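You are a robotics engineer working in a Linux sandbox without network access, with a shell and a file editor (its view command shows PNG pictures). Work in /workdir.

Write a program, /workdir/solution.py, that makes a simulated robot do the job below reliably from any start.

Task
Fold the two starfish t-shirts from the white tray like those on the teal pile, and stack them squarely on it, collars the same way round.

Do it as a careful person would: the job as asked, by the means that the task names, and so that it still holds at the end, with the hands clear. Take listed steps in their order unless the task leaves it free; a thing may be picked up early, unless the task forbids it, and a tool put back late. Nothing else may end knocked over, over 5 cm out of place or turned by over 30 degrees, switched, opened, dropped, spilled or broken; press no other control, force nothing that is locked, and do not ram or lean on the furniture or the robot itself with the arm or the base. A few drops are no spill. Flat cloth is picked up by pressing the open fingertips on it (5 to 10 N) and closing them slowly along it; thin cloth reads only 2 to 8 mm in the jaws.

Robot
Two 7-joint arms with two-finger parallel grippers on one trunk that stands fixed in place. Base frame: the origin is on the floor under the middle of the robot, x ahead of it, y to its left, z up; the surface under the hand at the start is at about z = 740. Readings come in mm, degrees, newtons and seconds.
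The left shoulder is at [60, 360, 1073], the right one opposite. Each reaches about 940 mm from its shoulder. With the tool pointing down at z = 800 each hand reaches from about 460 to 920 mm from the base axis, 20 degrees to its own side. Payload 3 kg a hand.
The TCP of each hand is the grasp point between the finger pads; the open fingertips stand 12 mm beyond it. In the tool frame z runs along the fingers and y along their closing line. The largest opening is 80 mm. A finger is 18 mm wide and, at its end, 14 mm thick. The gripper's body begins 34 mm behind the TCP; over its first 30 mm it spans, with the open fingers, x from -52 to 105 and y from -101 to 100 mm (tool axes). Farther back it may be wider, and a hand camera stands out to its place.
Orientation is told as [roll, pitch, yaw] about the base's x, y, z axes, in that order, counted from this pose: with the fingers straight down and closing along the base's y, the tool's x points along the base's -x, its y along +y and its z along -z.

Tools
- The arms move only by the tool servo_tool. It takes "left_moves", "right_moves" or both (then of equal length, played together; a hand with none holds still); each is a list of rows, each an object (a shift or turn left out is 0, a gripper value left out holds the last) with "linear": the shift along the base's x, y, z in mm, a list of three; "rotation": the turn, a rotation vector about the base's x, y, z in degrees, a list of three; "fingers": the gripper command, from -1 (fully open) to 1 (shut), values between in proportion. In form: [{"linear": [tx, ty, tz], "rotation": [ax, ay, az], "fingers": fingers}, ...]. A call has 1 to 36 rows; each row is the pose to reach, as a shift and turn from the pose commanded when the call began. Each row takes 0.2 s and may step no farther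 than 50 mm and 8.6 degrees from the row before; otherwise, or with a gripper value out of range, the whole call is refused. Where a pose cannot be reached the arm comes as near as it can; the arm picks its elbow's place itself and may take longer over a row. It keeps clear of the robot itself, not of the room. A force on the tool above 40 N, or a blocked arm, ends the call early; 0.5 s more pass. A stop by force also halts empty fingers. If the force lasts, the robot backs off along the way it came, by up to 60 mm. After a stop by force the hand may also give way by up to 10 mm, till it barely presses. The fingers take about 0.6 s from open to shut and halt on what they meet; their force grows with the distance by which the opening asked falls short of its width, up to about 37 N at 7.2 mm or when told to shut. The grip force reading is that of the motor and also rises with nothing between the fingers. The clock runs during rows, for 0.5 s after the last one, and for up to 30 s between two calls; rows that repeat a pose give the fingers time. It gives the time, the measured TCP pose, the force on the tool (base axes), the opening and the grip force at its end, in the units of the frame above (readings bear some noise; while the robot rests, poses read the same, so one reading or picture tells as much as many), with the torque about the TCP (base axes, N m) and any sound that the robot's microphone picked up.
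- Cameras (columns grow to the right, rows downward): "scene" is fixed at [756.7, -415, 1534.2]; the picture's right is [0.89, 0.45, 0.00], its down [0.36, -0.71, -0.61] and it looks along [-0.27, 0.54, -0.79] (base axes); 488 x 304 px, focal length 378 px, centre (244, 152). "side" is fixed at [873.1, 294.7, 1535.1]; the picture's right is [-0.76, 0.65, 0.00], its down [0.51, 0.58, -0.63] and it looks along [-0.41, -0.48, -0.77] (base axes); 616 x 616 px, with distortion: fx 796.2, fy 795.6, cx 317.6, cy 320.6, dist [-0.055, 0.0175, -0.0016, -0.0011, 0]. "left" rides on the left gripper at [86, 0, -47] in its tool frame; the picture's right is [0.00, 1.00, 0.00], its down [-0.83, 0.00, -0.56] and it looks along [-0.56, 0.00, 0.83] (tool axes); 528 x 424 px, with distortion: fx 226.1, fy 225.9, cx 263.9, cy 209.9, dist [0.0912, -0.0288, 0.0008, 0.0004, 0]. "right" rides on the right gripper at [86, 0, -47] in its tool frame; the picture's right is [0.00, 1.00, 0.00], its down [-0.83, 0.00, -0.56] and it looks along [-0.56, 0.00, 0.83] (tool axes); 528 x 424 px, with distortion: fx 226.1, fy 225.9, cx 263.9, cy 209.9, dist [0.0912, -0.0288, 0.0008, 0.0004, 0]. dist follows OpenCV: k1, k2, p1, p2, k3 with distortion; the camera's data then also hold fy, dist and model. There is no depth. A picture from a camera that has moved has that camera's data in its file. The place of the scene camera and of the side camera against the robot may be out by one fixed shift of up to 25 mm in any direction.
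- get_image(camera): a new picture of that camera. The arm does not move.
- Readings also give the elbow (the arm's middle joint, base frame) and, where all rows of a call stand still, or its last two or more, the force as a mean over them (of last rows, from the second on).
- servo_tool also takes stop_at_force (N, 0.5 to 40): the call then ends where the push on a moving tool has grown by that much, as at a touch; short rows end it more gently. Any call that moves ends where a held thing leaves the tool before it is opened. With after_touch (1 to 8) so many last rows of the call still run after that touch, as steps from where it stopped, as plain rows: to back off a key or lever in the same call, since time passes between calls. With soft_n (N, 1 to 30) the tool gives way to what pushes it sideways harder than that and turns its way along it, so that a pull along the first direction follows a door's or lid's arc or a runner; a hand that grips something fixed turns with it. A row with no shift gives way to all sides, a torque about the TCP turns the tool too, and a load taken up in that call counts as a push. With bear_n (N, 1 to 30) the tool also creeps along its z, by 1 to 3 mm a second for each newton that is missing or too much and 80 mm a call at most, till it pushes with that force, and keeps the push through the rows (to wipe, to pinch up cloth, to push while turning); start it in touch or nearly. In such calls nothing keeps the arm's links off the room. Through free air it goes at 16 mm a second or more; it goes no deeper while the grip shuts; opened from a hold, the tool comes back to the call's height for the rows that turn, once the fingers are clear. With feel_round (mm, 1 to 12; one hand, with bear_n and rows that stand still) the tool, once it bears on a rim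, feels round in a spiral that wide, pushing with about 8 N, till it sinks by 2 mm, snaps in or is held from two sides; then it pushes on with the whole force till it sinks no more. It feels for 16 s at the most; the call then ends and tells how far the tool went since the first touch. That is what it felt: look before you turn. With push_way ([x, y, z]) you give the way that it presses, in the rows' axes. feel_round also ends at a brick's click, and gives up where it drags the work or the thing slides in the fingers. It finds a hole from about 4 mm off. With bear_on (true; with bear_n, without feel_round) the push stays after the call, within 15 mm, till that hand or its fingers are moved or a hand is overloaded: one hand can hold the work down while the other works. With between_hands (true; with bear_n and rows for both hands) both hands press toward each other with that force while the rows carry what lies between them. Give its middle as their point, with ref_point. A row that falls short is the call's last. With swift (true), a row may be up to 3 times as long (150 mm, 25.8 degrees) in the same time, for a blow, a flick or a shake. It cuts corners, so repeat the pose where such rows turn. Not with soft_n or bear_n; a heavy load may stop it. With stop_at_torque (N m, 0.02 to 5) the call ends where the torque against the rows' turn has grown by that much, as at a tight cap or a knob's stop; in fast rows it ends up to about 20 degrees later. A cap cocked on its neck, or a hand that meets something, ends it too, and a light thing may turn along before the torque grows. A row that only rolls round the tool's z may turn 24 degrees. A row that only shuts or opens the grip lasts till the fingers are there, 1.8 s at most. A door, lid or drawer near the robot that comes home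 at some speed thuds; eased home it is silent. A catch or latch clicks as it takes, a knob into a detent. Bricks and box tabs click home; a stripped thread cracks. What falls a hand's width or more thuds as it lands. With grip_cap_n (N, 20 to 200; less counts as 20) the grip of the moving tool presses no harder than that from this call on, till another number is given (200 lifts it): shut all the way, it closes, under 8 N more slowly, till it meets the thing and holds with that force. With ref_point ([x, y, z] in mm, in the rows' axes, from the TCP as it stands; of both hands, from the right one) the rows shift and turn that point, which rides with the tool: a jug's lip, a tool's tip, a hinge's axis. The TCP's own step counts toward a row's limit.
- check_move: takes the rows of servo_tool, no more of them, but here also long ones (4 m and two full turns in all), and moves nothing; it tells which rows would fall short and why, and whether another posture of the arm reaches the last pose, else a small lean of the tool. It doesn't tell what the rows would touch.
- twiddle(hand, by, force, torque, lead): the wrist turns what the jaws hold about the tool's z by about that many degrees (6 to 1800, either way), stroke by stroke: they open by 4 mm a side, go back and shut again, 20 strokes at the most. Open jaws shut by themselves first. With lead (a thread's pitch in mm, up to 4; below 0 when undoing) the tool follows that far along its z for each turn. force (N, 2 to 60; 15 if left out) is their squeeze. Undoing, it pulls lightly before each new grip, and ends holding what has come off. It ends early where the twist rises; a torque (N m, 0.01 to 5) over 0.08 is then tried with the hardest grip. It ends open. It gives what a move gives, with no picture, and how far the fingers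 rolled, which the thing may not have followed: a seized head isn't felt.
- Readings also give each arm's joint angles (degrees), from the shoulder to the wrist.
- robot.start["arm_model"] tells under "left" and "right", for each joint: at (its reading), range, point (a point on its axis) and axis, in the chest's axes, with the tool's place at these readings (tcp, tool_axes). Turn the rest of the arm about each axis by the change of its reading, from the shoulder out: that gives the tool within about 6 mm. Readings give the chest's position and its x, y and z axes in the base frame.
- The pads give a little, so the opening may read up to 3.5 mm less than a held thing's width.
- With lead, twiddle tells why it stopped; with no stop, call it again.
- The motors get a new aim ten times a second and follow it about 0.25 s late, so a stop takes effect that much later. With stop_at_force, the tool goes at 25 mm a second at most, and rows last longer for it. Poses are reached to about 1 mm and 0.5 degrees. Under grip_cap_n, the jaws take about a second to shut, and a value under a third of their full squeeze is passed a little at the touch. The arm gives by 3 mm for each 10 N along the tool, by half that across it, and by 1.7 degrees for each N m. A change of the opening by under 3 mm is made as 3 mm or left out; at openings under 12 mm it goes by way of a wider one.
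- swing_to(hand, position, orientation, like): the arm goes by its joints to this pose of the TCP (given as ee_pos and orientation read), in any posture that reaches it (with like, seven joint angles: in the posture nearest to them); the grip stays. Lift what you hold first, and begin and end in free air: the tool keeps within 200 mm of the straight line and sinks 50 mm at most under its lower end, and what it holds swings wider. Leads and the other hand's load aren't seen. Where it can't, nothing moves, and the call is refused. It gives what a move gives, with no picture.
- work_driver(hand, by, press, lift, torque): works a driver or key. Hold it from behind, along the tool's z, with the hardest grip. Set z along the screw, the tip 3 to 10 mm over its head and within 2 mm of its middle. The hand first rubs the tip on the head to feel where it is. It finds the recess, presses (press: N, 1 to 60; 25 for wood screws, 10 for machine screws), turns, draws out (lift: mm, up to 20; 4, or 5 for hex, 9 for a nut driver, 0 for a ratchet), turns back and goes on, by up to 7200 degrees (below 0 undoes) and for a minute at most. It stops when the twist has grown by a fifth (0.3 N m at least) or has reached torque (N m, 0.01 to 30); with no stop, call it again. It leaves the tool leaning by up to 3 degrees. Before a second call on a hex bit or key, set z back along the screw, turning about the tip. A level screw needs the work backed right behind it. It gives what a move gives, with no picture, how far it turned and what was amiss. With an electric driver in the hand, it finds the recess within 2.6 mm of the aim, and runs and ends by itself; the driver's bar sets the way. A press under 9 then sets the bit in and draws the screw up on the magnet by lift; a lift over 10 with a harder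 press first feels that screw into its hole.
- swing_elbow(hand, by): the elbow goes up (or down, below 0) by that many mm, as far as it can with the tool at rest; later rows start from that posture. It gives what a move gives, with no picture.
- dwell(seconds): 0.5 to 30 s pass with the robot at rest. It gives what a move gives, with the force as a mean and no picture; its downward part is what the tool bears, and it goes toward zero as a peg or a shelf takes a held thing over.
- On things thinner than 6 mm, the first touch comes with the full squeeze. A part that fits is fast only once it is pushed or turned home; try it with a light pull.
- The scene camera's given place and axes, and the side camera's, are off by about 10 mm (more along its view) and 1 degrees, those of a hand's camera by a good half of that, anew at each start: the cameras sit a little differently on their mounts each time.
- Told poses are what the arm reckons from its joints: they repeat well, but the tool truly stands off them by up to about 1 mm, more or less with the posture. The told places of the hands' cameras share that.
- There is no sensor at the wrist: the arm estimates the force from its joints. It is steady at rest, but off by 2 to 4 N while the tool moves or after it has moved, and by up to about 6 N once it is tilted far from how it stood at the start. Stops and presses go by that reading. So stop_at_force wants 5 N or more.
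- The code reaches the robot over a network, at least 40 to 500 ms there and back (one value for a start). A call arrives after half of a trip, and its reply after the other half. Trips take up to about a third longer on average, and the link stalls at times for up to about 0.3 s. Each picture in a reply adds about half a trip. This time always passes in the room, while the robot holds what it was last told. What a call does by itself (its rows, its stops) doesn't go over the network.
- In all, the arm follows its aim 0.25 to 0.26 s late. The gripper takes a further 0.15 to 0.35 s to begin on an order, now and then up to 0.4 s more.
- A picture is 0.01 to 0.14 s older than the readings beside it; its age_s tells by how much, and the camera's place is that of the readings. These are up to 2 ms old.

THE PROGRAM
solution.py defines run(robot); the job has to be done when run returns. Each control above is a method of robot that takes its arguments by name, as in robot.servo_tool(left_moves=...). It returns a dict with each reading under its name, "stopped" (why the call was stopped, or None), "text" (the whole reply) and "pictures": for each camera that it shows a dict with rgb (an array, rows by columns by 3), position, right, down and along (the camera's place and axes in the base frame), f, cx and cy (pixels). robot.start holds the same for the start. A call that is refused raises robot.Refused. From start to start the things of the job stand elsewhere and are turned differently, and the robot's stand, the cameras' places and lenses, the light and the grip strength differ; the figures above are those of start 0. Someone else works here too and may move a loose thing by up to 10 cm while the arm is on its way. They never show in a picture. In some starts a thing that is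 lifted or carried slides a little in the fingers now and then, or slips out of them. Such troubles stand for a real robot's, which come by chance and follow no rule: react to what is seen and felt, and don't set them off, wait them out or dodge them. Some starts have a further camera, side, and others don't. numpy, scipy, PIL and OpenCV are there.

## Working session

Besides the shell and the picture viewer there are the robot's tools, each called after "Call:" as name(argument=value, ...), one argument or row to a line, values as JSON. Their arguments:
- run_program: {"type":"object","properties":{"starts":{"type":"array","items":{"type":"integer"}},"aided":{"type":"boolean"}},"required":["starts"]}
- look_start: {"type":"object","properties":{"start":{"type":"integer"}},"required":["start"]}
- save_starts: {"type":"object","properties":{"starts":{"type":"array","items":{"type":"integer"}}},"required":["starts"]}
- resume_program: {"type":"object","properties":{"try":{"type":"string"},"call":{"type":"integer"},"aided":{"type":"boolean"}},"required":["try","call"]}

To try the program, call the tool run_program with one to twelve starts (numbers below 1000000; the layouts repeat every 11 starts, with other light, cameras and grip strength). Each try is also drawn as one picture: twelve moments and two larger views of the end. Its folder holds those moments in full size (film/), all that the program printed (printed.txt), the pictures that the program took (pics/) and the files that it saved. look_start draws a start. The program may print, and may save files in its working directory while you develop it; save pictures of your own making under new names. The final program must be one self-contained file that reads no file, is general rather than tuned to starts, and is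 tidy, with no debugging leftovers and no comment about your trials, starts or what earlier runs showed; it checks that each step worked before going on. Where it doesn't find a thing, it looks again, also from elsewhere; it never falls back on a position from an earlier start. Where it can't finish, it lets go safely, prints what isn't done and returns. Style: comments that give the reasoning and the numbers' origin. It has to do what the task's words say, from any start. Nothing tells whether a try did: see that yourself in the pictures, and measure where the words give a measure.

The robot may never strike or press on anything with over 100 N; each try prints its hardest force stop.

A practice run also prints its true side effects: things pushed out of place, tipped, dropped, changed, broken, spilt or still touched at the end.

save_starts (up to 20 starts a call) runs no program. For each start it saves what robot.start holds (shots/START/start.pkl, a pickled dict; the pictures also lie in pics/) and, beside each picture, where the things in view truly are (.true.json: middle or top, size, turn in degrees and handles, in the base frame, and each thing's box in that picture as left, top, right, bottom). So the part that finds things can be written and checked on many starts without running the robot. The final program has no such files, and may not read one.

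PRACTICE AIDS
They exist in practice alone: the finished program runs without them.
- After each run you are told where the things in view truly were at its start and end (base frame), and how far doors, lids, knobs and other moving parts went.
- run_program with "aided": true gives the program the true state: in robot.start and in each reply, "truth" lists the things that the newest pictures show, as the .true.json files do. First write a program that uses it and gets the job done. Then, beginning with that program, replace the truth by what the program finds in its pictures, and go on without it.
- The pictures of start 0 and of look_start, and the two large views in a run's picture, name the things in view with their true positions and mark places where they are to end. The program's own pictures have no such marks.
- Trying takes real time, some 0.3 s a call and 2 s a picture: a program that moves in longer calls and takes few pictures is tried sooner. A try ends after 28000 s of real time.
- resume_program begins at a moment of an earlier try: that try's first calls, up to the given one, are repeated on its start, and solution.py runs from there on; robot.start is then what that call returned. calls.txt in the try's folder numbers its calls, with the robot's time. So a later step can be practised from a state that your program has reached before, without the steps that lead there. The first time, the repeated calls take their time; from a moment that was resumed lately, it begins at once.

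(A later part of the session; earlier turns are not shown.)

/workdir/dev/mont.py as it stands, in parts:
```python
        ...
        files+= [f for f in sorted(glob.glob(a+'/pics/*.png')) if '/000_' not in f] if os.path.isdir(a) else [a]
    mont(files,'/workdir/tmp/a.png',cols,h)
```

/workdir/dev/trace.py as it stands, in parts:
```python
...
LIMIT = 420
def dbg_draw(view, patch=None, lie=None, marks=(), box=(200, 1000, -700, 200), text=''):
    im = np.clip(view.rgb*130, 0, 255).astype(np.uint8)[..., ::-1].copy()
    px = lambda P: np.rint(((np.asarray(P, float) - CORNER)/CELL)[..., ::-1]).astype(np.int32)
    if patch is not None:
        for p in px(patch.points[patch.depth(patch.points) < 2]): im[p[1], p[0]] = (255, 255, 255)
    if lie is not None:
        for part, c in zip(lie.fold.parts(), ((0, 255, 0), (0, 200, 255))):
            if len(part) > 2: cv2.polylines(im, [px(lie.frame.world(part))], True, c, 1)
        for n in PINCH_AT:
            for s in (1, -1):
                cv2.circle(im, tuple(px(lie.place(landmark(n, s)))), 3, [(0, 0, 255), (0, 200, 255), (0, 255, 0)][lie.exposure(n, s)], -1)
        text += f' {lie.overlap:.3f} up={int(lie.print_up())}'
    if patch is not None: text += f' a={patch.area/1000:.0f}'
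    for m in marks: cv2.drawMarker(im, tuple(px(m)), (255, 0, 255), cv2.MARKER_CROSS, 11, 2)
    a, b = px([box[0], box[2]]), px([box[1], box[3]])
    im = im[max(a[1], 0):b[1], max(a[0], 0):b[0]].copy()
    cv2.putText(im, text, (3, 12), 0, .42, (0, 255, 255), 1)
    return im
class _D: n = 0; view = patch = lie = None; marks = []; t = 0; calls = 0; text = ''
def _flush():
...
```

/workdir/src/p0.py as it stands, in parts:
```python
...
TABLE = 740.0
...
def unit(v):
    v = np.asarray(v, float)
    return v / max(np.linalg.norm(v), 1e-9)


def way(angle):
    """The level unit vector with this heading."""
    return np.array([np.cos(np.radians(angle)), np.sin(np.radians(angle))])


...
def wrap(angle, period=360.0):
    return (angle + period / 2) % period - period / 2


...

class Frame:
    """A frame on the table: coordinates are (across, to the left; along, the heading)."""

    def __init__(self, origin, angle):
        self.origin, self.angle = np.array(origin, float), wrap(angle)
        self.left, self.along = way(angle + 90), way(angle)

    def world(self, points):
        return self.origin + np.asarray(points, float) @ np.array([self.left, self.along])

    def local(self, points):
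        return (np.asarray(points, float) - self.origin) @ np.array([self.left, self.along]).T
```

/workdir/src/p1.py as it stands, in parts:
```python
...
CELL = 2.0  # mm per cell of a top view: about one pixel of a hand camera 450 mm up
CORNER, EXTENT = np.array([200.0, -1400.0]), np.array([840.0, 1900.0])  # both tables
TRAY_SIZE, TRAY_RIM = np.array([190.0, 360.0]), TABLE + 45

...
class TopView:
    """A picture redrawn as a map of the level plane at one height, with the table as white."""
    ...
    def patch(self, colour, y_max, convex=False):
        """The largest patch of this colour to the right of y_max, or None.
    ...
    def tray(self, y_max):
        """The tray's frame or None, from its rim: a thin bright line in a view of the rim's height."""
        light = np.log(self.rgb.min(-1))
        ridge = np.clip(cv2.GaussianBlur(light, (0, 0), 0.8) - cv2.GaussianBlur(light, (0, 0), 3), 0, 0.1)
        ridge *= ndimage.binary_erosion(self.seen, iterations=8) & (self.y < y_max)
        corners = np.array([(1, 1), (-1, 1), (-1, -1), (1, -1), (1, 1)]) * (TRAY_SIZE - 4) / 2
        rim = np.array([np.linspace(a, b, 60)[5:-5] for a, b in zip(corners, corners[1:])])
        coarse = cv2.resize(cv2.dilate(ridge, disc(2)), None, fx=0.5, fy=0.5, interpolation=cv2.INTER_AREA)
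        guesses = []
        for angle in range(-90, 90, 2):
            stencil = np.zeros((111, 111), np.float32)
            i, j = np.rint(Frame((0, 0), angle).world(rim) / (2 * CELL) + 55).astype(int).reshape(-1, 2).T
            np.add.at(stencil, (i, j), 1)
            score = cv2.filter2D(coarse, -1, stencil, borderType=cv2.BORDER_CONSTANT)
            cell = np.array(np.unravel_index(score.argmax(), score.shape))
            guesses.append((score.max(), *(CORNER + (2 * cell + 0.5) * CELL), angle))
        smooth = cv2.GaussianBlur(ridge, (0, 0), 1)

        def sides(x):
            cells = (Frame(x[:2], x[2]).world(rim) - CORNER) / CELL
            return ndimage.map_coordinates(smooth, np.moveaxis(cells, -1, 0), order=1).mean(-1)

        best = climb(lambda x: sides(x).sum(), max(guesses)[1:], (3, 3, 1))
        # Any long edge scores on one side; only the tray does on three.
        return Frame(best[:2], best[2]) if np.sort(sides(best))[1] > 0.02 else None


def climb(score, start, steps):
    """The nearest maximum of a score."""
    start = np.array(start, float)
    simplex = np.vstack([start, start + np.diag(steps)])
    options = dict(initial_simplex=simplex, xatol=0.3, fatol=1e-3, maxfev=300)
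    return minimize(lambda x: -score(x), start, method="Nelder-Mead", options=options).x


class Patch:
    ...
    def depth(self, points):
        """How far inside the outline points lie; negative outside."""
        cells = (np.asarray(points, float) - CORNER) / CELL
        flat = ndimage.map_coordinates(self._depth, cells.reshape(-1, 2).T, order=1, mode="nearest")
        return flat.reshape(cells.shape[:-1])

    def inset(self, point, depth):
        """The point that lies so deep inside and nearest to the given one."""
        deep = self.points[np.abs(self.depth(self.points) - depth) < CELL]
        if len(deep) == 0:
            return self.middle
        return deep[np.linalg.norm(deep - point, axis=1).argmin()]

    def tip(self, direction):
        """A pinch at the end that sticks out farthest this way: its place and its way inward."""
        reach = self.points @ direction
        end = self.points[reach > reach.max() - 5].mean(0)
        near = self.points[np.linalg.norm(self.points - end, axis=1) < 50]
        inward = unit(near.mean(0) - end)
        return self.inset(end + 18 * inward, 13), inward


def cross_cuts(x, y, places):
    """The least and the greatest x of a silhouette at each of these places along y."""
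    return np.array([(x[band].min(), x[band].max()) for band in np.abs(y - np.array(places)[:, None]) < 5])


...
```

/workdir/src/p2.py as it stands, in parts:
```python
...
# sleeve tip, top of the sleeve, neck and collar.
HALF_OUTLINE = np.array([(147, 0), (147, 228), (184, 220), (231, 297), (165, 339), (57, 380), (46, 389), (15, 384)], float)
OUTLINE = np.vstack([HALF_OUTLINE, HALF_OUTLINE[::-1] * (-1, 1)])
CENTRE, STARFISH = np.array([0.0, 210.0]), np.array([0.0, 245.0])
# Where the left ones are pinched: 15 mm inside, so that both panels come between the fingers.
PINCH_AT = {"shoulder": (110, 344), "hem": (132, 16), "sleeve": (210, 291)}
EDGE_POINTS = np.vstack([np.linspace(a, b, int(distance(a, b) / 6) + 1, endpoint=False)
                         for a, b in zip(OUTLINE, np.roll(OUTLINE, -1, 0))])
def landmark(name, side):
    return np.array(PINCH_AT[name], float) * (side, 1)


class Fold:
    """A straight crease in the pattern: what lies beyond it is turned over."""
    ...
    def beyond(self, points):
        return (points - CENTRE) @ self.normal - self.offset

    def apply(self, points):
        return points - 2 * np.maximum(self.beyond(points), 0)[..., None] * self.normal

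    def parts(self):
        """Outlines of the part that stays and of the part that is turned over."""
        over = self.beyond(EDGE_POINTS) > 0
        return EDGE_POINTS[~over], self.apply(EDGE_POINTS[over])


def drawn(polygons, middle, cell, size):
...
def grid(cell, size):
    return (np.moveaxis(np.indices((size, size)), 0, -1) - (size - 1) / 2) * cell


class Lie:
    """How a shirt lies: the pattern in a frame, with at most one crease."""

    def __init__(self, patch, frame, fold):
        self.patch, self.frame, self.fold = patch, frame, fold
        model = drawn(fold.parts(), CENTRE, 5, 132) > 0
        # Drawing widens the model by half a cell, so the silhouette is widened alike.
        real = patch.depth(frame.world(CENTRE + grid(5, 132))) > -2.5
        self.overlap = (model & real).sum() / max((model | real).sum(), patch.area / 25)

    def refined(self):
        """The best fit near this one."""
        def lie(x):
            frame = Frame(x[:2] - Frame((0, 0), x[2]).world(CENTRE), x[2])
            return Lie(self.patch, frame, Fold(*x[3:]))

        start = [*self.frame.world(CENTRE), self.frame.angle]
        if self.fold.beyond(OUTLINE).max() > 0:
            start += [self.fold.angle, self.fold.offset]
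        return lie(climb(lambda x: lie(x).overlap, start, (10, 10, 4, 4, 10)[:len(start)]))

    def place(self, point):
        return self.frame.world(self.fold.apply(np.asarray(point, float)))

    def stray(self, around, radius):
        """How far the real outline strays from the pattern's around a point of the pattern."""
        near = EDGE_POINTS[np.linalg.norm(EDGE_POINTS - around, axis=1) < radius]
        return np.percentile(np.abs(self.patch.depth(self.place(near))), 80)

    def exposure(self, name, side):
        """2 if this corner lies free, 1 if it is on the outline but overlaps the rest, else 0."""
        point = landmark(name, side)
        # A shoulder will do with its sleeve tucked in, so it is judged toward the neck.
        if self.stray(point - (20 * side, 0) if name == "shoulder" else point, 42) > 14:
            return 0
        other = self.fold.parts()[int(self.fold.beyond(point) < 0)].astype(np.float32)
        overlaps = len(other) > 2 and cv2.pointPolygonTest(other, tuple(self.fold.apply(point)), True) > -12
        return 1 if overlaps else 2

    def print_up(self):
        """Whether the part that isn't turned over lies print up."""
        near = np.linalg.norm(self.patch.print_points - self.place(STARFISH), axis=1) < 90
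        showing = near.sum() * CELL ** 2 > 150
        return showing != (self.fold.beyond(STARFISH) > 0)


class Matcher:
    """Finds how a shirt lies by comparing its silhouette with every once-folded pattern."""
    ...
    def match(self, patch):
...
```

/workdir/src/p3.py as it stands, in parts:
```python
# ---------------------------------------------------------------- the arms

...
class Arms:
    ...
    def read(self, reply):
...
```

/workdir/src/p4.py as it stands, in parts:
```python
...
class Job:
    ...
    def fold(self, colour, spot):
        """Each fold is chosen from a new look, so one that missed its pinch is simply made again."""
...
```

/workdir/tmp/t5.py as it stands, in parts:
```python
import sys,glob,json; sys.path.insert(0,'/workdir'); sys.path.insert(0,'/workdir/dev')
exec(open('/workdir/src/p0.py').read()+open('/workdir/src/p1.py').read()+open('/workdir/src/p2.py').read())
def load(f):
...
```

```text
 17 run/_do                      n= 1 t= 40.6 dt=1.5 real=26 |r [806, -6, 781] F=[1, 1, 1] g=29.7
 18 run/_do                      n= 3 t= 42.2 dt=1.6 real=25 |r [807, -6, 889] F=[1, 0, 0] g=29.7

start 10: the program ran to its end; ended at 45 s after 21 calls; force stops 0; side effects: none; picture: runs/019_start10/film.png
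truly, at the start (base frame, mm): orange t-shirt middle [371.0, -201.0, 780.0], its own corners (two of the hem, then the upper outer ends) [[452.0, -175.0, 751.0], [370.0, -168.0, 746.0], [293.0, -140.0, 747.0], [410.0, -277.0, 751.0]], the middle of its top edge [294.0, -245.0, 755.0], 19% lying open; blue t-shirt middle [800.0, -137.0, 770.0], its own corners (two of the hem, then the upper outer ends) [[841.0, -104.0, 742.0], [843.0, -166.0, 741.0], [831.0, -211.0, 741.0], [763.0, -114.0, 741.0]], the middle of its top edge [826.0, -189.0, 768.0], 20% lying open; t-shirt tray middle [457.0, -188.0, 762.0], turned -86.0 degrees; blue gift tray middle [608.0, 290.0, 755.0], turned -90.0 degrees
truly, at the end (base frame, mm): orange t-shirt middle [371.0, -201.0, 780.0], its own corners (two of the hem, then the upper outer ends) [[452.0, -175.0, 751.0], [370.0, -168.0, 746.0], [293.0, -140.0, 747.0], [410.0, -277.0, 751.0]], the middle of its top edge [294.0, -245.0, 755.0], 19% lying open; blue t-shirt middle [793.0, -143.0, 760.0], its own corners (two of the hem, then the upper outer ends) [[842.0, -103.0, 742.0], [846.0, -165.0, 742.0], [828.0, -229.0, 741.0], [759.0, -115.0, 741.0]], the middle of its top edge [822.0, -215.0, 752.0], 24% lying open; blue gift tray middle [608.0, 290.0, 755.0], turned -90.0 degrees; t-shirt tray middle [457.0, -188.0, 762.0], turned -86.0 degrees
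  1 run/_do                      n= 6 t=  2.3 dt=2.3 real=3 |l [410, 210, 975] F=[0, 1, -2] g=80.0 |r [742, -158, 890] F=[-1, -1, -1] g=30.2
  2 run/_do                      n= 3 t=  4.0 dt=1.7 real=27 |r [742, -160, 766] F=[0, 1, 3] g=30.2
  3 run/_do                      n= 6 t=  6.2 dt=2.2 real=48 |r [742, -159, 765] F=[-1, 0, 6] g=30.2
  4 run/_do                      n= 6 t= 13.2 dt=7.0 real=245 |r [743, -159, 764] F=[2, 0, 5] g=6.3
  5 run/_do                      n= 1 t= 14.3 dt=1.1 real=45 |r [740, -160, 780] F=[0, -1, -1] g=6.0
  6 run/_do                      n= 1 t= 15.9 dt=1.6 real=34 |r [740, -159, 781] F=[0, -1, -1] g=30.0
  7 run/_do                      n= 3 t= 17.5 dt=1.6 real=29 |r [742, -159, 890] F=[0, 0, -1] g=30.0
  8 run/_do                      n= 7 t= 19.9 dt=2.4 real=3 |l [410, 210, 975] F=[1, 0, -1] g=80.0 |r [774, -192, 891] F=[-1, 1, 1] g=30.0
  9 run/_do                      n= 3 t= 21.5 dt=1.6 real=15 |r [774, -194, 767] F=[-1, -1, 1] g=30.0
 10 run/_do                      n= 6 t= 23.6 dt=2.1 real=54 |r [774, -194, 763] F=[-1, -1, 6] g=29.9
 11 run/_do                      n= 6 t= 27.0 dt=3.4 real=86 |r [774, -194, 761] F=[-1, 0, 2] g=4.2
 12 run/_do                      n= 1 t= 28.1 dt=1.1 real=27 |r [773, -193, 784] F=[0, -1, -1] g=4.2
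 13 run/_do                      n= 1 t= 29.7 dt=1.6 real=27 |r [774, -193, 784] F=[0, -1, 0] g=30.2
 14 run/_do                      n= 3 t= 31.2 dt=1.5 real=16 |r [773, -193, 890] F=[0, 1, 0] g=30.2
 15 run/_do                      n= 3 t= 32.9 dt=1.7 real=1 |l [410, 210, 975] F=[1, 2, -2] g=80.0 |r [822, -195, 891] F=[0, 0, 0] g=30.2
 16 run/_do                      n= 3 t= 34.7 dt=1.8 real=17 |r [820, -195, 766] F=[-1, -1, 1] g=30.2
 17 run/_do                      n= 6 t= 36.9 dt=2.2 real=43 |r [821, -195, 763] F=[-1, -1, 7] g=30.4
 18 run/_do                      n= 6 t= 40.2 dt=3.3 real=53 |r [821, -194, 763] F=[0, 0, 4] g=4.2
 19 run/_do                      n= 1 t= 41.5 dt=1.3 real=23 |r [821, -197, 781] F=[-1, 0, -1] g=4.1
 20 run/_do                      n= 1 t= 43.1 dt=1.6 real=8 |r [821, -197, 781] F=[-1, 0, -1] g=30.1
 21 run/_do                      n= 3 t= 44.7 dt=1.6 real=20 |r [821, -195, 889] F=[-1, 0, -1] g=30.1

start 11: the program ran to its end; ended at 37 s after 21 calls; force stops 0; side effects: none; picture: runs/019_start11/film.png
truly, at the start (base frame, mm): orange t-shirt middle [366.0, -182.0, 780.0], its own corners (two of the hem, then the upper outer ends) [[451.0, -178.0, 751.0], [374.0, -150.0, 746.0], [308.0, -102.0, 747.0], [383.0, -265.0, 751.0]], the middle of its top edge [281.0, -203.0, 755.0], 19% lying open; blue t-shirt middle [805.0, -101.0, 770.0], its own corners (two of the hem, then the upper outer ends) [[844.0, -67.0, 742.0], [849.0, -128.0, 741.0], [840.0, -174.0, 741.0], [767.0, -81.0, 741.0]], the middle of its top edge [834.0, -152.0, 768.0], 20% lying open; t-shirt tray middle [452.0, -193.0, 762.0], turned -102.0 degrees; blue gift tray middle [608.0, 340.0, 755.0], turned -90.0 degrees
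truly, at the end (base frame, mm): orange t-shirt middle [366.0, -182.0, 780.0], its own corners (two of the hem, then the upper outer ends) [[451.0, -178.0, 751.0], [374.0, -150.0, 746.0], [308.0, -102.0, 747.0], [383.0, -265.0, 751.0]], the middle of its top edge [281.0, -203.0, 755.0], 19% lying open; blue t-shirt middle [797.0, -106.0, 760.0], its own corners (two of the hem, then the upper outer ends) [[845.0, -65.0, 742.0], [856.0, -131.0, 742.0], [836.0, -186.0, 741.0], [764.0, -80.0, 741.0]], the middle of its top edge [831.0, -181.0, 758.0], 24% lying open; blue gift tray middle [608.0, 340.0, 755.0], turned -90.0 degrees; t-shirt tray middle [452.0, -193.0, 762.0], turned -102.0 degrees
  1 run/_do                      n= 6 t=  2.8 dt=2.8 real=3 |l [410, 209, 975] F=[0, 0, 1] g=80.1 |r [747, -124, 890] F=[-2, 0, 0] g=29.7
  2 run/_do                      n= 3 t=  4.0 dt=1.2 real=21 |r [748, -122, 768] F=[-1, 0, 2] g=29.7
  3 run/_do                      n= 6 t=  5.8 dt=1.8 real=44 |r [747, -122, 764] F=[-1, -1, 5] g=29.7
  4 run/_do                      n= 7 t=  9.3 dt=3.5 real=106 |r [746, -122, 773] F=[0, 1, 0] g=5.3
  5 run/_do                      n= 1 t= 10.8 dt=1.5 real=17 |r [747, -121, 786] F=[-2, 0, 0] g=5.3
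  6 run/_do                      n= 1 t= 12.0 dt=1.2 real=28 |r [747, -121, 786] F=[-2, 0, 0] g=30.2
  7 run/_do                      n= 3 t= 13.2 dt=1.2 real=17 |r [746, -123, 890] F=[-2, 0, 0] g=30.5
  8 run/_do                      n= 7 t= 15.2 dt=2.0 real=3 |l [410, 210, 976] F=[-1, 0, 1] g=80.1 |r [778, -156, 891] F=[0, 0, 0] g=30.5
  9 run/_do                      n= 3 t= 16.4 dt=1.2 real=14 |r [780, -158, 768] F=[-1, 1, 2] g=30.2
 10 run/_do                      n= 6 t= 18.2 dt=1.8 real=33 |r [780, -158, 763] F=[-1, 0, 6] g=30.2
 11 run/_do                      n= 7 t= 22.0 dt=3.8 real=86 |r [779, -158, 772] F=[0, 0, 0] g=4.5
 12 run/_do                      n= 1 t= 22.8 dt=0.8 real=14 |r [779, -157, 784] F=[-1, 0, 0] g=4.5
 13 run/_do                      n= 1 t= 24.0 dt=1.2 real=21 |r [779, -157, 786] F=[-2, 0, 1] g=30.5
 14 run/_do                      n= 3 t= 25.1 dt=1.1 real=17 |r [778, -157, 889] F=[-1, 0, 0] g=30.5
 15 run/_do                      n= 3 t= 26.4 dt=1.3 real=2 |l [410, 210, 974] F=[0, 2, 1] g=80.1 |r [827, -159, 890] F=[0, 1, 1] g=30.5
 16 run/_do                      n= 3 t= 28.3 dt=1.9 real=26 |r [826, -160, 766] F=[-1, 0, 2] g=29.7
 17 run/_do                      n= 6 t= 30.1 dt=1.8 real=44 |r [827, -159, 763] F=[-3, -1, 6] g=29.7
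 18 run/_do                      n= 7 t= 33.4 dt=3.3 real=87 |r [826, -159, 772] F=[-1, 0, 1] g=4.2
 19 run/_do                      n= 1 t= 34.2 dt=0.8 real=11 |r [826, -159, 785] F=[-1, 0, 1] g=4.2
 20 run/_do                      n= 1 t= 35.4 dt=1.2 real=21 |r [826, -159, 785] F=[-1, 0, 1] g=30.2
 21 run/_do                      n= 3 t= 36.8 dt=1.4 real=12 |r [826, -159, 890] F=[-1, 1, 1] g=30.2
```

```bash
cd /workdir; python3 - <<'E'
import re
s=open('src/p1.py').read()
s=s.replace('''TRAY_SIZE, TRAY_RIM = np.array([190.0, 360.0]), TABLE + 45''','''TRAY_SIZE, TRAY_RIM = np.array([185.0, 356.0]), TABLE + 45  # between the middles of its walls''')
s=s.replace('''        """The tray's frame or None, from its rim: a thin bright line in a view of the rim's height."""''','''        """The tray or None, from its rim: a thin bright line in a view of the rim's height."""''')
s=s.replace("* (TRAY_SIZE - 4) / 2","* TRAY_SIZE / 2")
s=s.replace('''            cells = (Frame(x[:2], x[2]).world(rim) - CORNER) / CELL
            return ndimage.map_coordinates(smooth, np.moveaxis(cells, -1, 0), order=1).mean(-1)

        best = climb(lambda x: sides(x).sum(), max(guesses)[1:], (3, 3, 1))
        # Any long edge scores on one side; only the tray does on three.
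        return Frame(best[:2], best[2]) if np.sort(sides(best))[1] > 0.02 else None
''','''            cells = (Frame(x[:2], x[2]).world(rim * x[3] / 100) - CORNER) / CELL
            return ndimage.map_coordinates(smooth, np.moveaxis(cells, -1, 0), order=1).mean(-1)

        x, y, angle = max(guesses)[1:]
        fits = [climb(lambda x: sides(x).sum(), (*Frame((x, y), angle).world((0, along)), angle, percent), (3, 3, 1, 1))
                for along in (-7, 0, 7) for percent in (98, 102)]
        best = max(fits, key=lambda x: sides(x).sum())
        # Any long edge scores on one side; only the tray does on three.
        return Tray(best[:2], best[2], best[3] / 100) if np.sort(sides(best))[1] > 0.02 else None


class Tray(Frame):
    """The tray's frame, and how large the tray seems against its true size."""

    def __init__(self, origin, angle, scale):
        super().__init__(origin, wrap(angle + 45, 180) - 45)  # it is only ever turned to the right
        self.scale = scale
''')
open('src/p1.py','w').write(s)
E
cat > tmp/lib.py <<'E'
import sys,glob,json,pickle,re,os
exec(open('/workdir/src/p0.py').read()+open('/workdir/src/p1.py').read()+open('/workdir/src/p2.py').read())
def load(f,shift=np.zeros(3)):
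    d=json.load(open(f[:-4]+'.json')); d['rgb']=cv2.imread(f)[...,::-1].copy()
    for k in ('position','right','down','along','dist'): d[k]=np.array(d[k],float)
    d['position']=d['position']-shift@np.array([d['right'],d['down'],d['along']])
    return d
def calibrate(fs,ymax):
    shift=np.zeros(3)
    for it in range(2):
        ps=[load(f,shift) for f in fs]; ts=[TopView(p,TRAY_RIM).tray(ymax) for p in ps]
        axes=[np.array([p['right'][:2],p['down'][:2]]).T for p in ps]
        shift[:2]+=np.linalg.solve(axes[0]-axes[1],ts[0].origin-ts[1].origin)
        shift[2]+=(ps[0]['position'][2]-TRAY_RIM)*(1/np.mean([t.scale for t in ts])-1)
        print('  ',[(t.origin.round(1),round(t.angle,1),round(t.scale,3)) for t in ts],shift.round(1))
    return shift
E
cat > tmp/t6.py <<'E'
exec(open('/workdir/tmp/lib.py').read())
edge={20:150,21:0,22:50,23:0,24:-50,25:-50}; out={}
for s in range(20,26):
    fs=sorted(glob.glob(f'/workdir/runs/018_start{s}/pics/0*_right.png'))[3:5]
    print(s); out[s]=calibrate(fs,edge[s]+100)
pickle.dump(out,open('/workdir/tmp/shift018.pkl','wb'))
E
time python3 tmp/t6.py
```

```text
20
   [(array([455.9,   4. ]), np.float64(-6.4), np.float64(0.99)), (array([460. ,   1.6]), np.float64(-6.3), np.float64(0.991))] [-0.7  2.4  4.2]
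   [(array([458.4,   1.8]), np.float64(-6.4), np.float64(0.998)), (array([456.6,   2.4]), np.float64(-6.3), np.float64(0.999))] [-0.6  1.4  4.9]
21
   [(array([ 452.9, -190.4]), np.float64(4.2), np.float64(0.992)), (array([ 453. , -186.2]), np.float64(4.2), np.float64(0.99))] [ 2.1 -0.5  3.8]
   [(array([ 454.4, -188.7]), np.float64(4.3), np.float64(1.001)), (array([ 452.8, -188.3]), np.float64(4.3), np.float64(1.0))] [ 2.1 -1.4  3.6]
22
   [(array([ 452.9, -189.7]), np.float64(-11.6), np.float64(0.997)), (array([ 448.3, -191.5]), np.float64(-11.7), np.float64(0.998))] [-1.5 -2.1  1.1]
   [(array([ 450.6, -190. ]), np.float64(-11.7), np.float64(1.001)), (array([ 450. , -190.1]), np.float64(-11.7), np.float64(1.002))] [-1.6 -2.4  0.6]
23
   [(array([ 491.9, -196.4]), np.float64(-12.3), np.float64(0.995)), (array([ 470.6, -186.1]), np.float64(-12.3), np.float64(0.995))] [  2.3 -12.3   2.3]
   [(array([ 483.5, -188.6]), np.float64(-12.3), np.float64(1.006)), (array([ 482.2, -188.2]), np.float64(-12.3), np.float64(1.005))] [  2.4 -13.   -0. ]
24
   [(array([ 473.5, -301.3]), np.float64(13.2), np.float64(1.011)), (array([ 473.2, -299.1]), np.float64(13.2), np.float64(1.012))] [ 1.1 -0.4 -4.8]
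   [(array([ 472.7, -299.6]), np.float64(13.2), np.float64(1.0)), (array([ 474.6, -300.1]), np.float64(13.3), np.float64(1.001))] [ 1.1  0.6 -5. ]
25
   [(array([ 465.7, -250.3]), np.float64(-10.9), np.float64(0.971)), (array([ 468.8, -245.9]), np.float64(-10.9), np.float64(0.972))] [ 2.6  1.  12.9]
   [(array([ 470.2, -250.3]), np.float64(-11.0), np.float64(0.998)), (array([ 465.4, -248.6]), np.float64(-10.8), np.float64(0.999))] [ 2.8 -1.7 13.5]
real	0m14.698s
user	0m14.098s
sys	0m0.426s
```

```bash
cd /workdir; cat > tmp/t7.py <<'E'
exec(open('/workdir/tmp/lib.py').read())
sh=pickle.load(open('/workdir/tmp/shift018.pkl','rb'))
edge={20:150,21:0,22:50,23:0,24:-50,25:-50}
S=[]
for s in range(20,26):
    for f in sorted(glob.glob(f'/workdir/runs/018_start{s}/pics/*_right.png'))[8:]:
        p=load(f,sh[s])
        if p['position'][2]<1200: continue
        v=TopView(p,TABLE+5); pa=v.patch('orange' if s in(23,25) else 'blue',edge[s]+150)
        if pa and pa.area>45000: S.append((f,sh[s],'orange' if s in(23,25) else 'blue',edge[s])); print(len(S)-1,f[-30:],pa.area)
pickle.dump(S,open('/workdir/tmp/set1.pkl','wb'))
f,shift,c,e=[x for x in S if 'start24' in x[0] and '093' in x[0]][0]
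pa=TopView(load(f,shift),TABLE+4).patch(c,e+150)
l=Matcher().match(pa); print(l.overlap,pa.area)
pts=l.frame.local(pa.points[pa.depth(pa.points)<1.5])
im=np.full((900,1040,3),255,np.uint8)
px=lambda P:np.rint(np.stack([520+2*P[...,0],850-2*P[...,1]],-1)).astype(np.int32)
for q in px(pts): cv2.circle(im,tuple(q),2,(0,0,0),-1)
for q in px(pts*(-1,1)): cv2.circle(im,tuple(q),1,(255,0,0),-1)
f,shift,c,e=[x for x in S if 'start20' in x[0] and '092' in x[0]][0]
pa=TopView(load(f,shift),TABLE+4).patch(c,e+150); l=Lie(pa,Matcher().match(pa).frame,Fold()).refined(); print(l.overlap,pa.area)
for q in px(l.frame.local(pa.points[pa.depth(pa.points)<1.5])): cv2.circle(im,tuple(q),1,(0,160,0),-1)
cv2.polylines(im,[px(OUTLINE)],True,(0,0,255),1)
for x in range(-250,251,50): cv2.line(im,(520+2*x,0),(520+2*x,900),(220,220,220),1); cv2.putText(im,str(x),(520+2*x,890),0,.4,(0,0,0))
for y in range(0,401,50): cv2.line(im,(0,850-2*y),(1040,850-2*y),(220,220,220),1); cv2.putText(im,str(y),(0,850-2*y),0,.4,(0,0,0))
cv2.imwrite('/workdir/tmp/a.png',im)
E
python3 tmp/t7.py
```

```text
0 018_start20/pics/064_right.png 79820.0
1 018_start20/pics/078_right.png 107768.0
2 018_start20/pics/092_right.png 114668.0
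3 018_start20/pics/106_right.png 108664.0
4 018_start21/pics/061_right.png 66816.0
5 018_start21/pics/076_right.png 78800.0
6 018_start21/pics/098_right.png 70000.0
7 018_start21/pics/112_right.png 94952.0
8 018_start22/pics/065_right.png 80256.0
9 018_start22/pics/079_right.png 109424.0
10 018_start22/pics/093_right.png 106936.0
11 018_start23/pics/105_right.png 52176.0
12 018_start23/pics/125_right.png 71416.0
13 018_start24/pics/065_right.png 85964.0
14 018_start24/pics/079_right.png 113528.0
15 018_start24/pics/093_right.png 117836.0
16 018_start24/pics/104_right.png 91528.0
17 018_start24/pics/111_right.png 91676.0
18 018_start24/pics/118_right.png 91552.0
19 018_start25/pics/062_right.png 71084.0
20 018_start25/pics/076_right.png 94876.0
21 018_start25/pics/097_right.png 84356.0
22 018_start25/pics/117_right.png 83580.0
0.9743996824766818 118400.0
0.9466163921412979 115164.0
```

View /workdir/tmp/a.png

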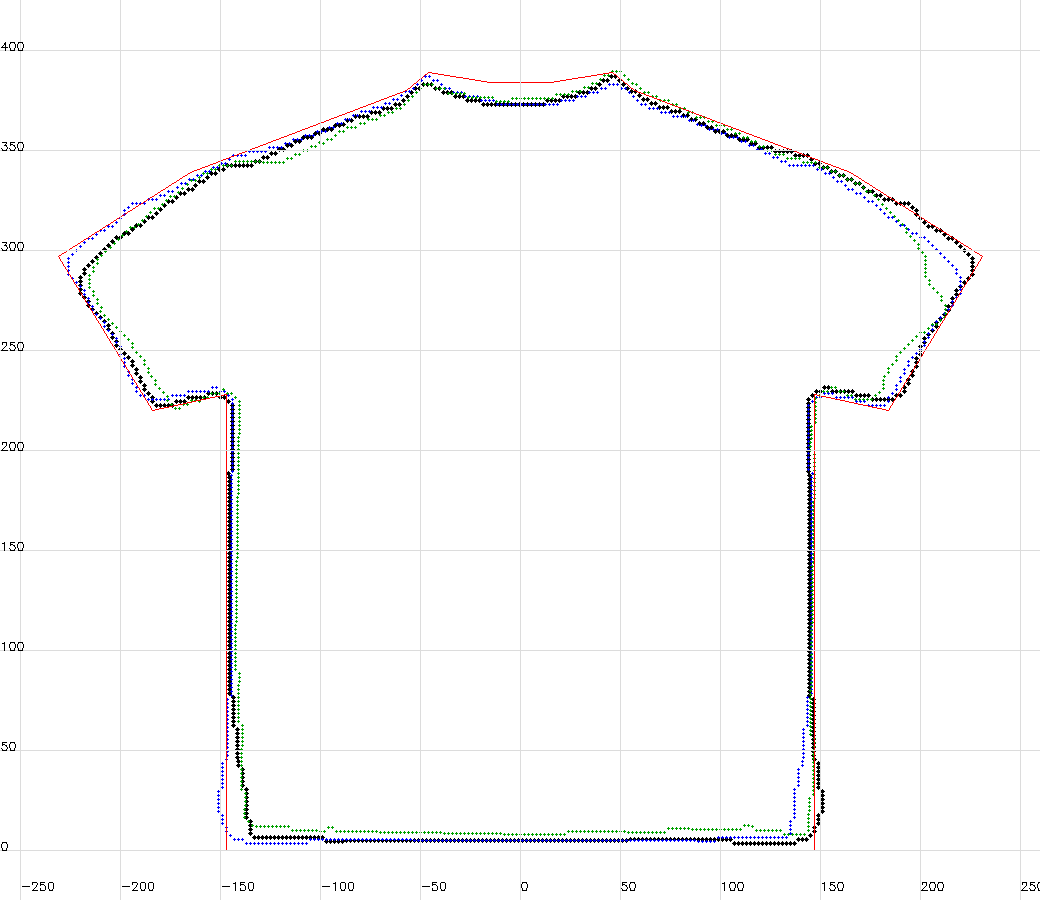

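```bash
cd /workdir; python3 - <<'E'
s=open('src/p2.py').read()
s=s.replace("[(147, 0), (147, 228), (184, 220), (231, 297), (165, 339), (57, 380), (46, 389), (15, 384)]","[(145, 0), (145, 224), (186, 219), (227, 290), (155, 339), (58, 373), (46, 383), (15, 370)]")
s=s.replace('np.array([0.0, 210.0]), np.array([0.0, 245.0])','np.array([0.0, 206.0]), np.array([0.0, 240.0])')
s=s.replace('{"shoulder": (110, 344), "hem": (132, 16), "sleeve": (210, 291)}','{"shoulder": (135, 330), "hem": (130, 16), "sleeve": (207, 285)}')
open('src/p2.py','w').write(s)
E
cat > tmp/t8.py <<'E'
exec(open('/workdir/tmp/lib.py').read())
src=open('/workdir/dev/trace.py').read(); exec(src[src.index('def dbg_draw'):src.index('class _D')])
S=pickle.load(open(sys.argv[1],'rb')); M=Matcher(); ims=[]
for i,(f,shift,c,e) in enumerate(S):
    if i in (16,17,18) and 'set1' in sys.argv[1]: continue
    v=TopView(load(f,shift),TABLE+5); pa=v.patch(c,e+150); l=M.match(pa); m=pa.middle
    x=max(200,m[0]-280); im=dbg_draw(v,pa,l,(),(x,x+560,m[1]-300,m[1]+300),f'{i} s={getattr(l,"shrink",1):.2f}')
    ims.append(cv2.resize(im,(300,280)))
while len(ims)%5: ims.append(ims[0]*0)
cv2.imwrite('/workdir/tmp/a.png',np.vstack([np.hstack(ims[i:i+5]) for i in range(0,len(ims),5)]))
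E
time python3 tmp/t8.py tmp/set1.pkl
```

```text
real	0m15.277s
user	0m16.981s
sys	0m0.334s
```

View /workdir/tmp/a.png

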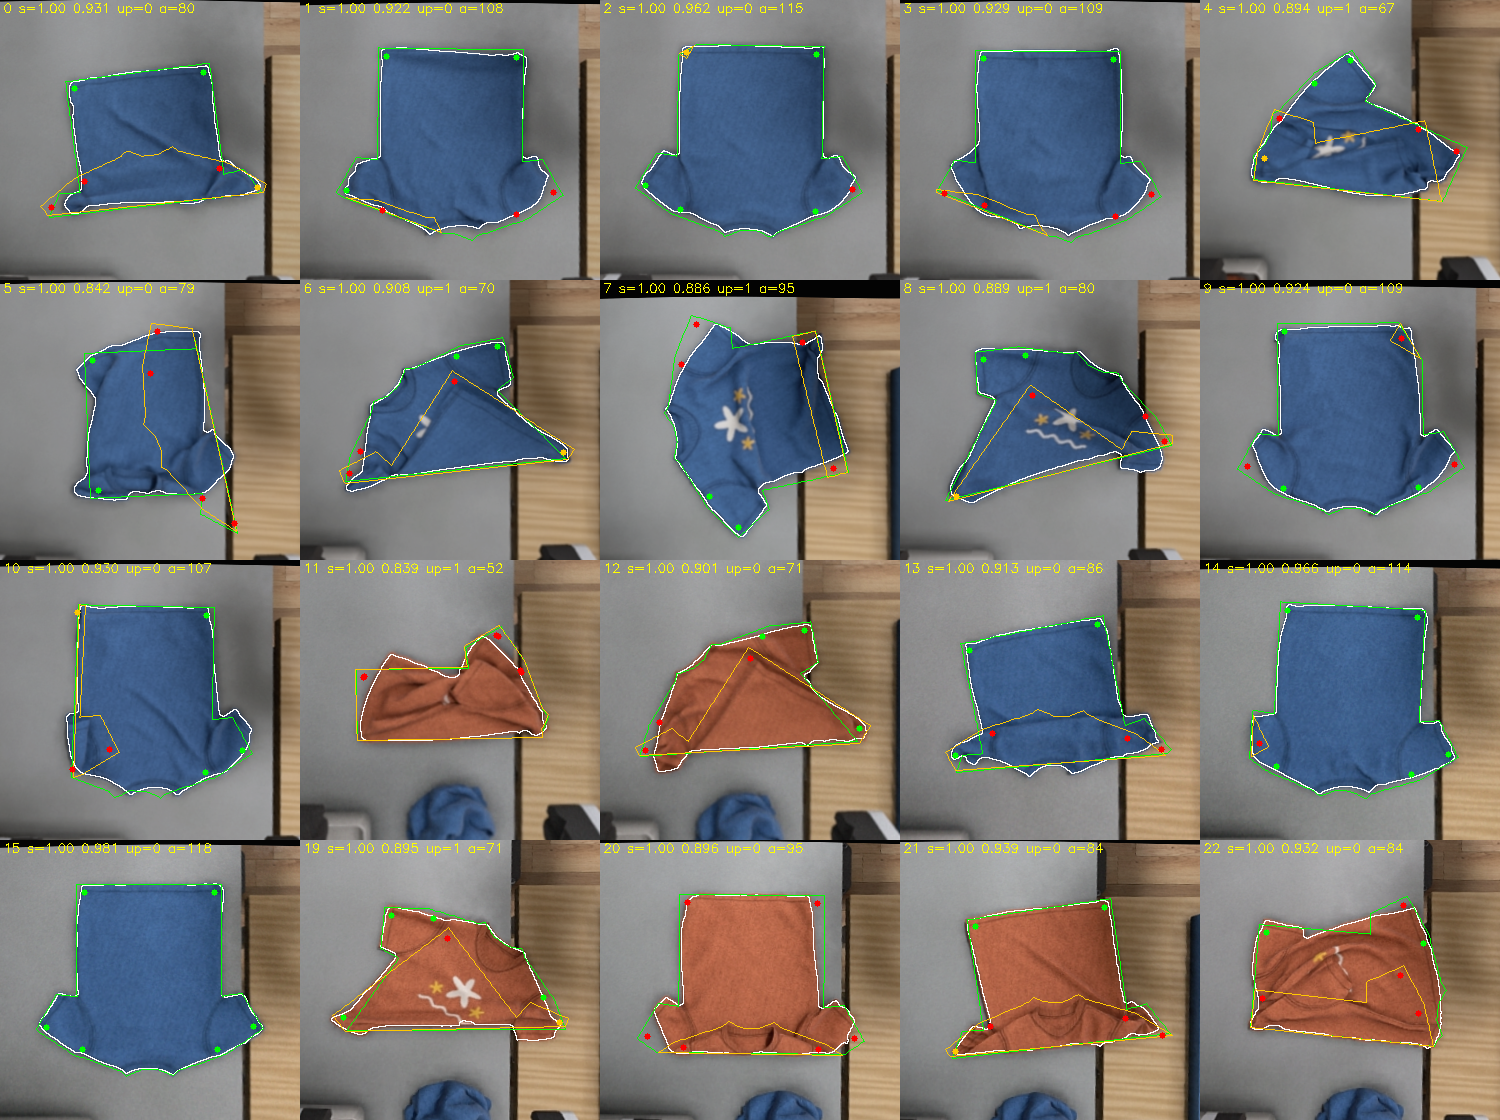

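```bash
cd /workdir; python3 - <<'E'
s=open('src/p0.py').read()
a=s.index('class Frame:')
s=s[:a]+'''class Frame:
    """A frame on the table: coordinates are (across, to the left; along, the heading)."""

    def __init__(self, origin, angle, scale=1.0):
        self.origin, self.angle, self.scale = np.array(origin, float), wrap(angle), scale
        self.left, self.along = way(angle + 90), way(angle)

    def world(self, points):
        return self.origin + self.scale * np.asarray(points, float) @ np.array([self.left, self.along])

    def local(self, points):
        return (np.asarray(points, float) - self.origin) @ np.array([self.left, self.along]).T / self.scale


'''
open('src/p0.py','w').write(s)

s=open('src/p1.py').read()
a=s.index('class Tray(Frame)'); b=s.index('def climb')
s=s[:a]+s[b:]
s=s.replace("cells = (Frame(x[:2], x[2]).world(rim * x[3] / 100) - CORNER) / CELL","cells = (Frame(x[:2], x[2], x[3] / 100).world(rim) - CORNER) / CELL")
s=s.replace('''        # Any long edge scores on one side; only the tray does on three.
        return Tray(best[:2], best[2], best[3] / 100) if np.sort(sides(best))[1] > 0.02 else None
''','''        if np.sort(sides(best))[1] < 0.02:  # any long edge scores on one side; only the tray does on three
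            return None
        return Frame(best[:2], wrap(best[2] + 45, 180) - 45, best[3] / 100)  # it is only ever turned to the right
''')
s=s.replace('''"""The tray or None, from its rim''','''"""The tray's frame or None, from its rim''')
a=s.index('    def tip(self, direction):'); b=s.index('def cross_cuts')
s=s[:a]+'''    def tip(self, direction, around=None):
        """A pinch at the end that sticks out farthest this way: its place and its way inward."""
        points = self.points
        if around is not None:
            points = points[np.linalg.norm(points - self.inset(around, 10), axis=1) < 50]
        reach = points @ direction
        end = points[reach > reach.max() - 5].mean(0)
        near = self.points[np.linalg.norm(self.points - end, axis=1) < 50]
        inward = unit(near.mean(0) - end)
        return self.inset(end + 18 * inward, 13), inward


'''+s[b:]
open('src/p1.py','w').write(s)

s=open('src/p2.py').read()
a=s.index('class Lie:'); b=s.index('# ---------------------------------------------------------------- the arms') if '- the arms' in s else len(s)
s=s[:a]+'''class Lie:
    """How a shirt lies: the pattern in a frame, with at most one crease. Ripples shrink it a little."""

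    def __init__(self, patch, frame, fold):
        self.patch, self.frame, self.fold = patch, frame, fold
        self.creased = fold.beyond(OUTLINE).max() > 0
        model = drawn(fold.parts(), CENTRE, 5, 132) > 0
        # Drawing widens the model by half a cell, so the silhouette is widened alike.
        real = patch.depth(frame.world(CENTRE + grid(5, 132))) > -2.5
        self.overlap = (model & real).sum() / max((model | real).sum(), patch.area / (5 * frame.scale) ** 2)
        # Shrinking or a crease will always fit a little better, so each has to earn its place.
        self.merit = self.overlap - 5 * (frame.scale - 0.99) ** 2 - 0.02 * self.creased

    def refined(self):
        """The best fit near this one."""
        def lie(x):
            origin = x[:2] - Frame((0, 0), x[2], x[3] / 100).world(CENTRE)
            return Lie(self.patch, Frame(origin, x[2], x[3] / 100), Fold(*x[4:]))

        start = [*self.frame.world(CENTRE), self.frame.angle, 100 * self.frame.scale]
        start += [self.fold.angle, self.fold.offset] * int(self.creased)
        return lie(climb(lambda x: lie(x).merit, start, (10, 10, 4, -3, 4, 10)[:len(start)]))

    def place(self, point):
        return self.frame.world(self.fold.apply(np.asarray(point, float)))

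    def stray(self, around, radius):
        """How far the real outline strays from the pattern's around a point of the pattern."""
        near = EDGE_POINTS[np.linalg.norm(EDGE_POINTS - around, axis=1) < radius]
        return np.percentile(np.abs(self.patch.depth(self.place(near))), 80)

    def pinch_point(self, name, side):
        """Where to take this corner. A hem or a sleeve is taken at the real corner nearby."""
        point = landmark(name, side)
        if name == "shoulder":
            return self.patch.inset(self.place(point), 15)
        outward = self.place(point + 5 * unit(CORNER_WAY[name]) * (side, 1)) - self.place(point)
        return self.patch.tip(unit(outward), self.place(point))[0]

    def exposure(self, name, side):
        """2 if this corner lies free, 1 if it is on the outline but overlaps the rest, else 0."""
        point = landmark(name, side)
        # A shoulder will do with its sleeve tucked in, so it is judged toward the neck.
        if self.stray(point - (30 * side, -10) if name == "shoulder" else point, 42) > 18:
            return 0
        other = self.fold.parts()[int(self.fold.beyond(point) < 0)].astype(np.float32)
        overlaps = len(other) > 2 and cv2.pointPolygonTest(other, tuple(self.fold.apply(point)), True) > -12
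        return 1 if overlaps else 2

    def print_up(self):
        """Whether the part that isn't turned over lies print up. Creased shapes may hide the print."""
        near = np.linalg.norm(self.patch.print_points - self.place(STARFISH), axis=1) < 90
        showing = near.sum() * CELL ** 2 > 150
        return showing != (self.fold.beyond(STARFISH) > 0)


class Matcher:
    """Finds how a shirt lies by comparing its silhouette with every once-folded pattern."""

    def __init__(self):
        # Creases that turn over more than half are the same shapes seen from the other side.
        folds = [Fold(a, o) for a in range(0, 360, 6) for o in range(0, 250, 14)]
        self.folds = [Fold()] + [f for f in folds if f.beyond(OUTLINE).max() > 25]
        self.middles = [CENTRE + grid(10, 66)[drawn(f.parts(), CENTRE, 10, 66) > 0].mean(0) for f in self.folds]
        self.shapes = np.array([drawn(f.parts(), m, 10, 60).ravel() for f, m in zip(self.folds, self.middles)], np.float32)

    def match(self, patch):
        # With the centroids laid together, only the turn and the crease are left to try.
        angles, scale = np.arange(0, 360, 5), 0.97
        real = [patch.depth(Frame(patch.middle, a, scale).world(grid(10, 60))).ravel() > -5 for a in angles]
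        real = np.array(real, np.float32)
        common = self.shapes @ real.T
        overlap = common / (self.shapes.sum(1)[:, None] + real.sum(1) - common)
        guesses = [(0, overlap[0].argmax())]
        for _ in range(6):
            guesses.append(np.unravel_index(overlap.argmax(), overlap.shape))
            overlap[:, np.abs(wrap(angles - angles[guesses[-1][1]])) < 18] = 0
        lies = []
        for k, a in guesses:
            origin = patch.middle - Frame((0, 0), angles[a], scale).world(self.middles[k])
            lies.append(Lie(patch, Frame(origin, angles[a], scale), self.folds[k]).refined())
        return max(lies, key=lambda lie: lie.merit)


'''+s[b:]
s=s.replace('EDGE_POINTS = np.vstack','CORNER_WAY = {"hem": (1, -1), "sleeve": (1, 0.3)}\nEDGE_POINTS = np.vstack')
open('src/p2.py','w').write(s)
s=open('dev/trace.py').read()
s=s.replace("px(lie.place(landmark(n, s)))","px(lie.pinch_point(n, s) if lie.exposure(n, s) else lie.place(landmark(n, s)))").replace("text += f' {lie.overlap:.3f} up","text += f' {lie.overlap:.3f} s={lie.frame.scale:.2f} up")
open('dev/trace.py','w').write(s)
E
tail -3 src/p2.py; head -3 src/p3.py; sed -i 's/f.{i} s={getattr(l,"shrink",1):.2f}./str(i)/' tmp/t8.py; time python3 tmp/t8.py tmp/set1.pkl
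```

```text
        return max(lies, key=lambda lie: lie.merit)


# ---------------------------------------------------------------- the arms

SHOULDER = {"left": np.array([60.0, 360.0, 1073.0]), "right": np.array([60.0, -360.0, 1073.0])}
real	0m14.851s
user	0m16.868s
sys	0m0.267s
```

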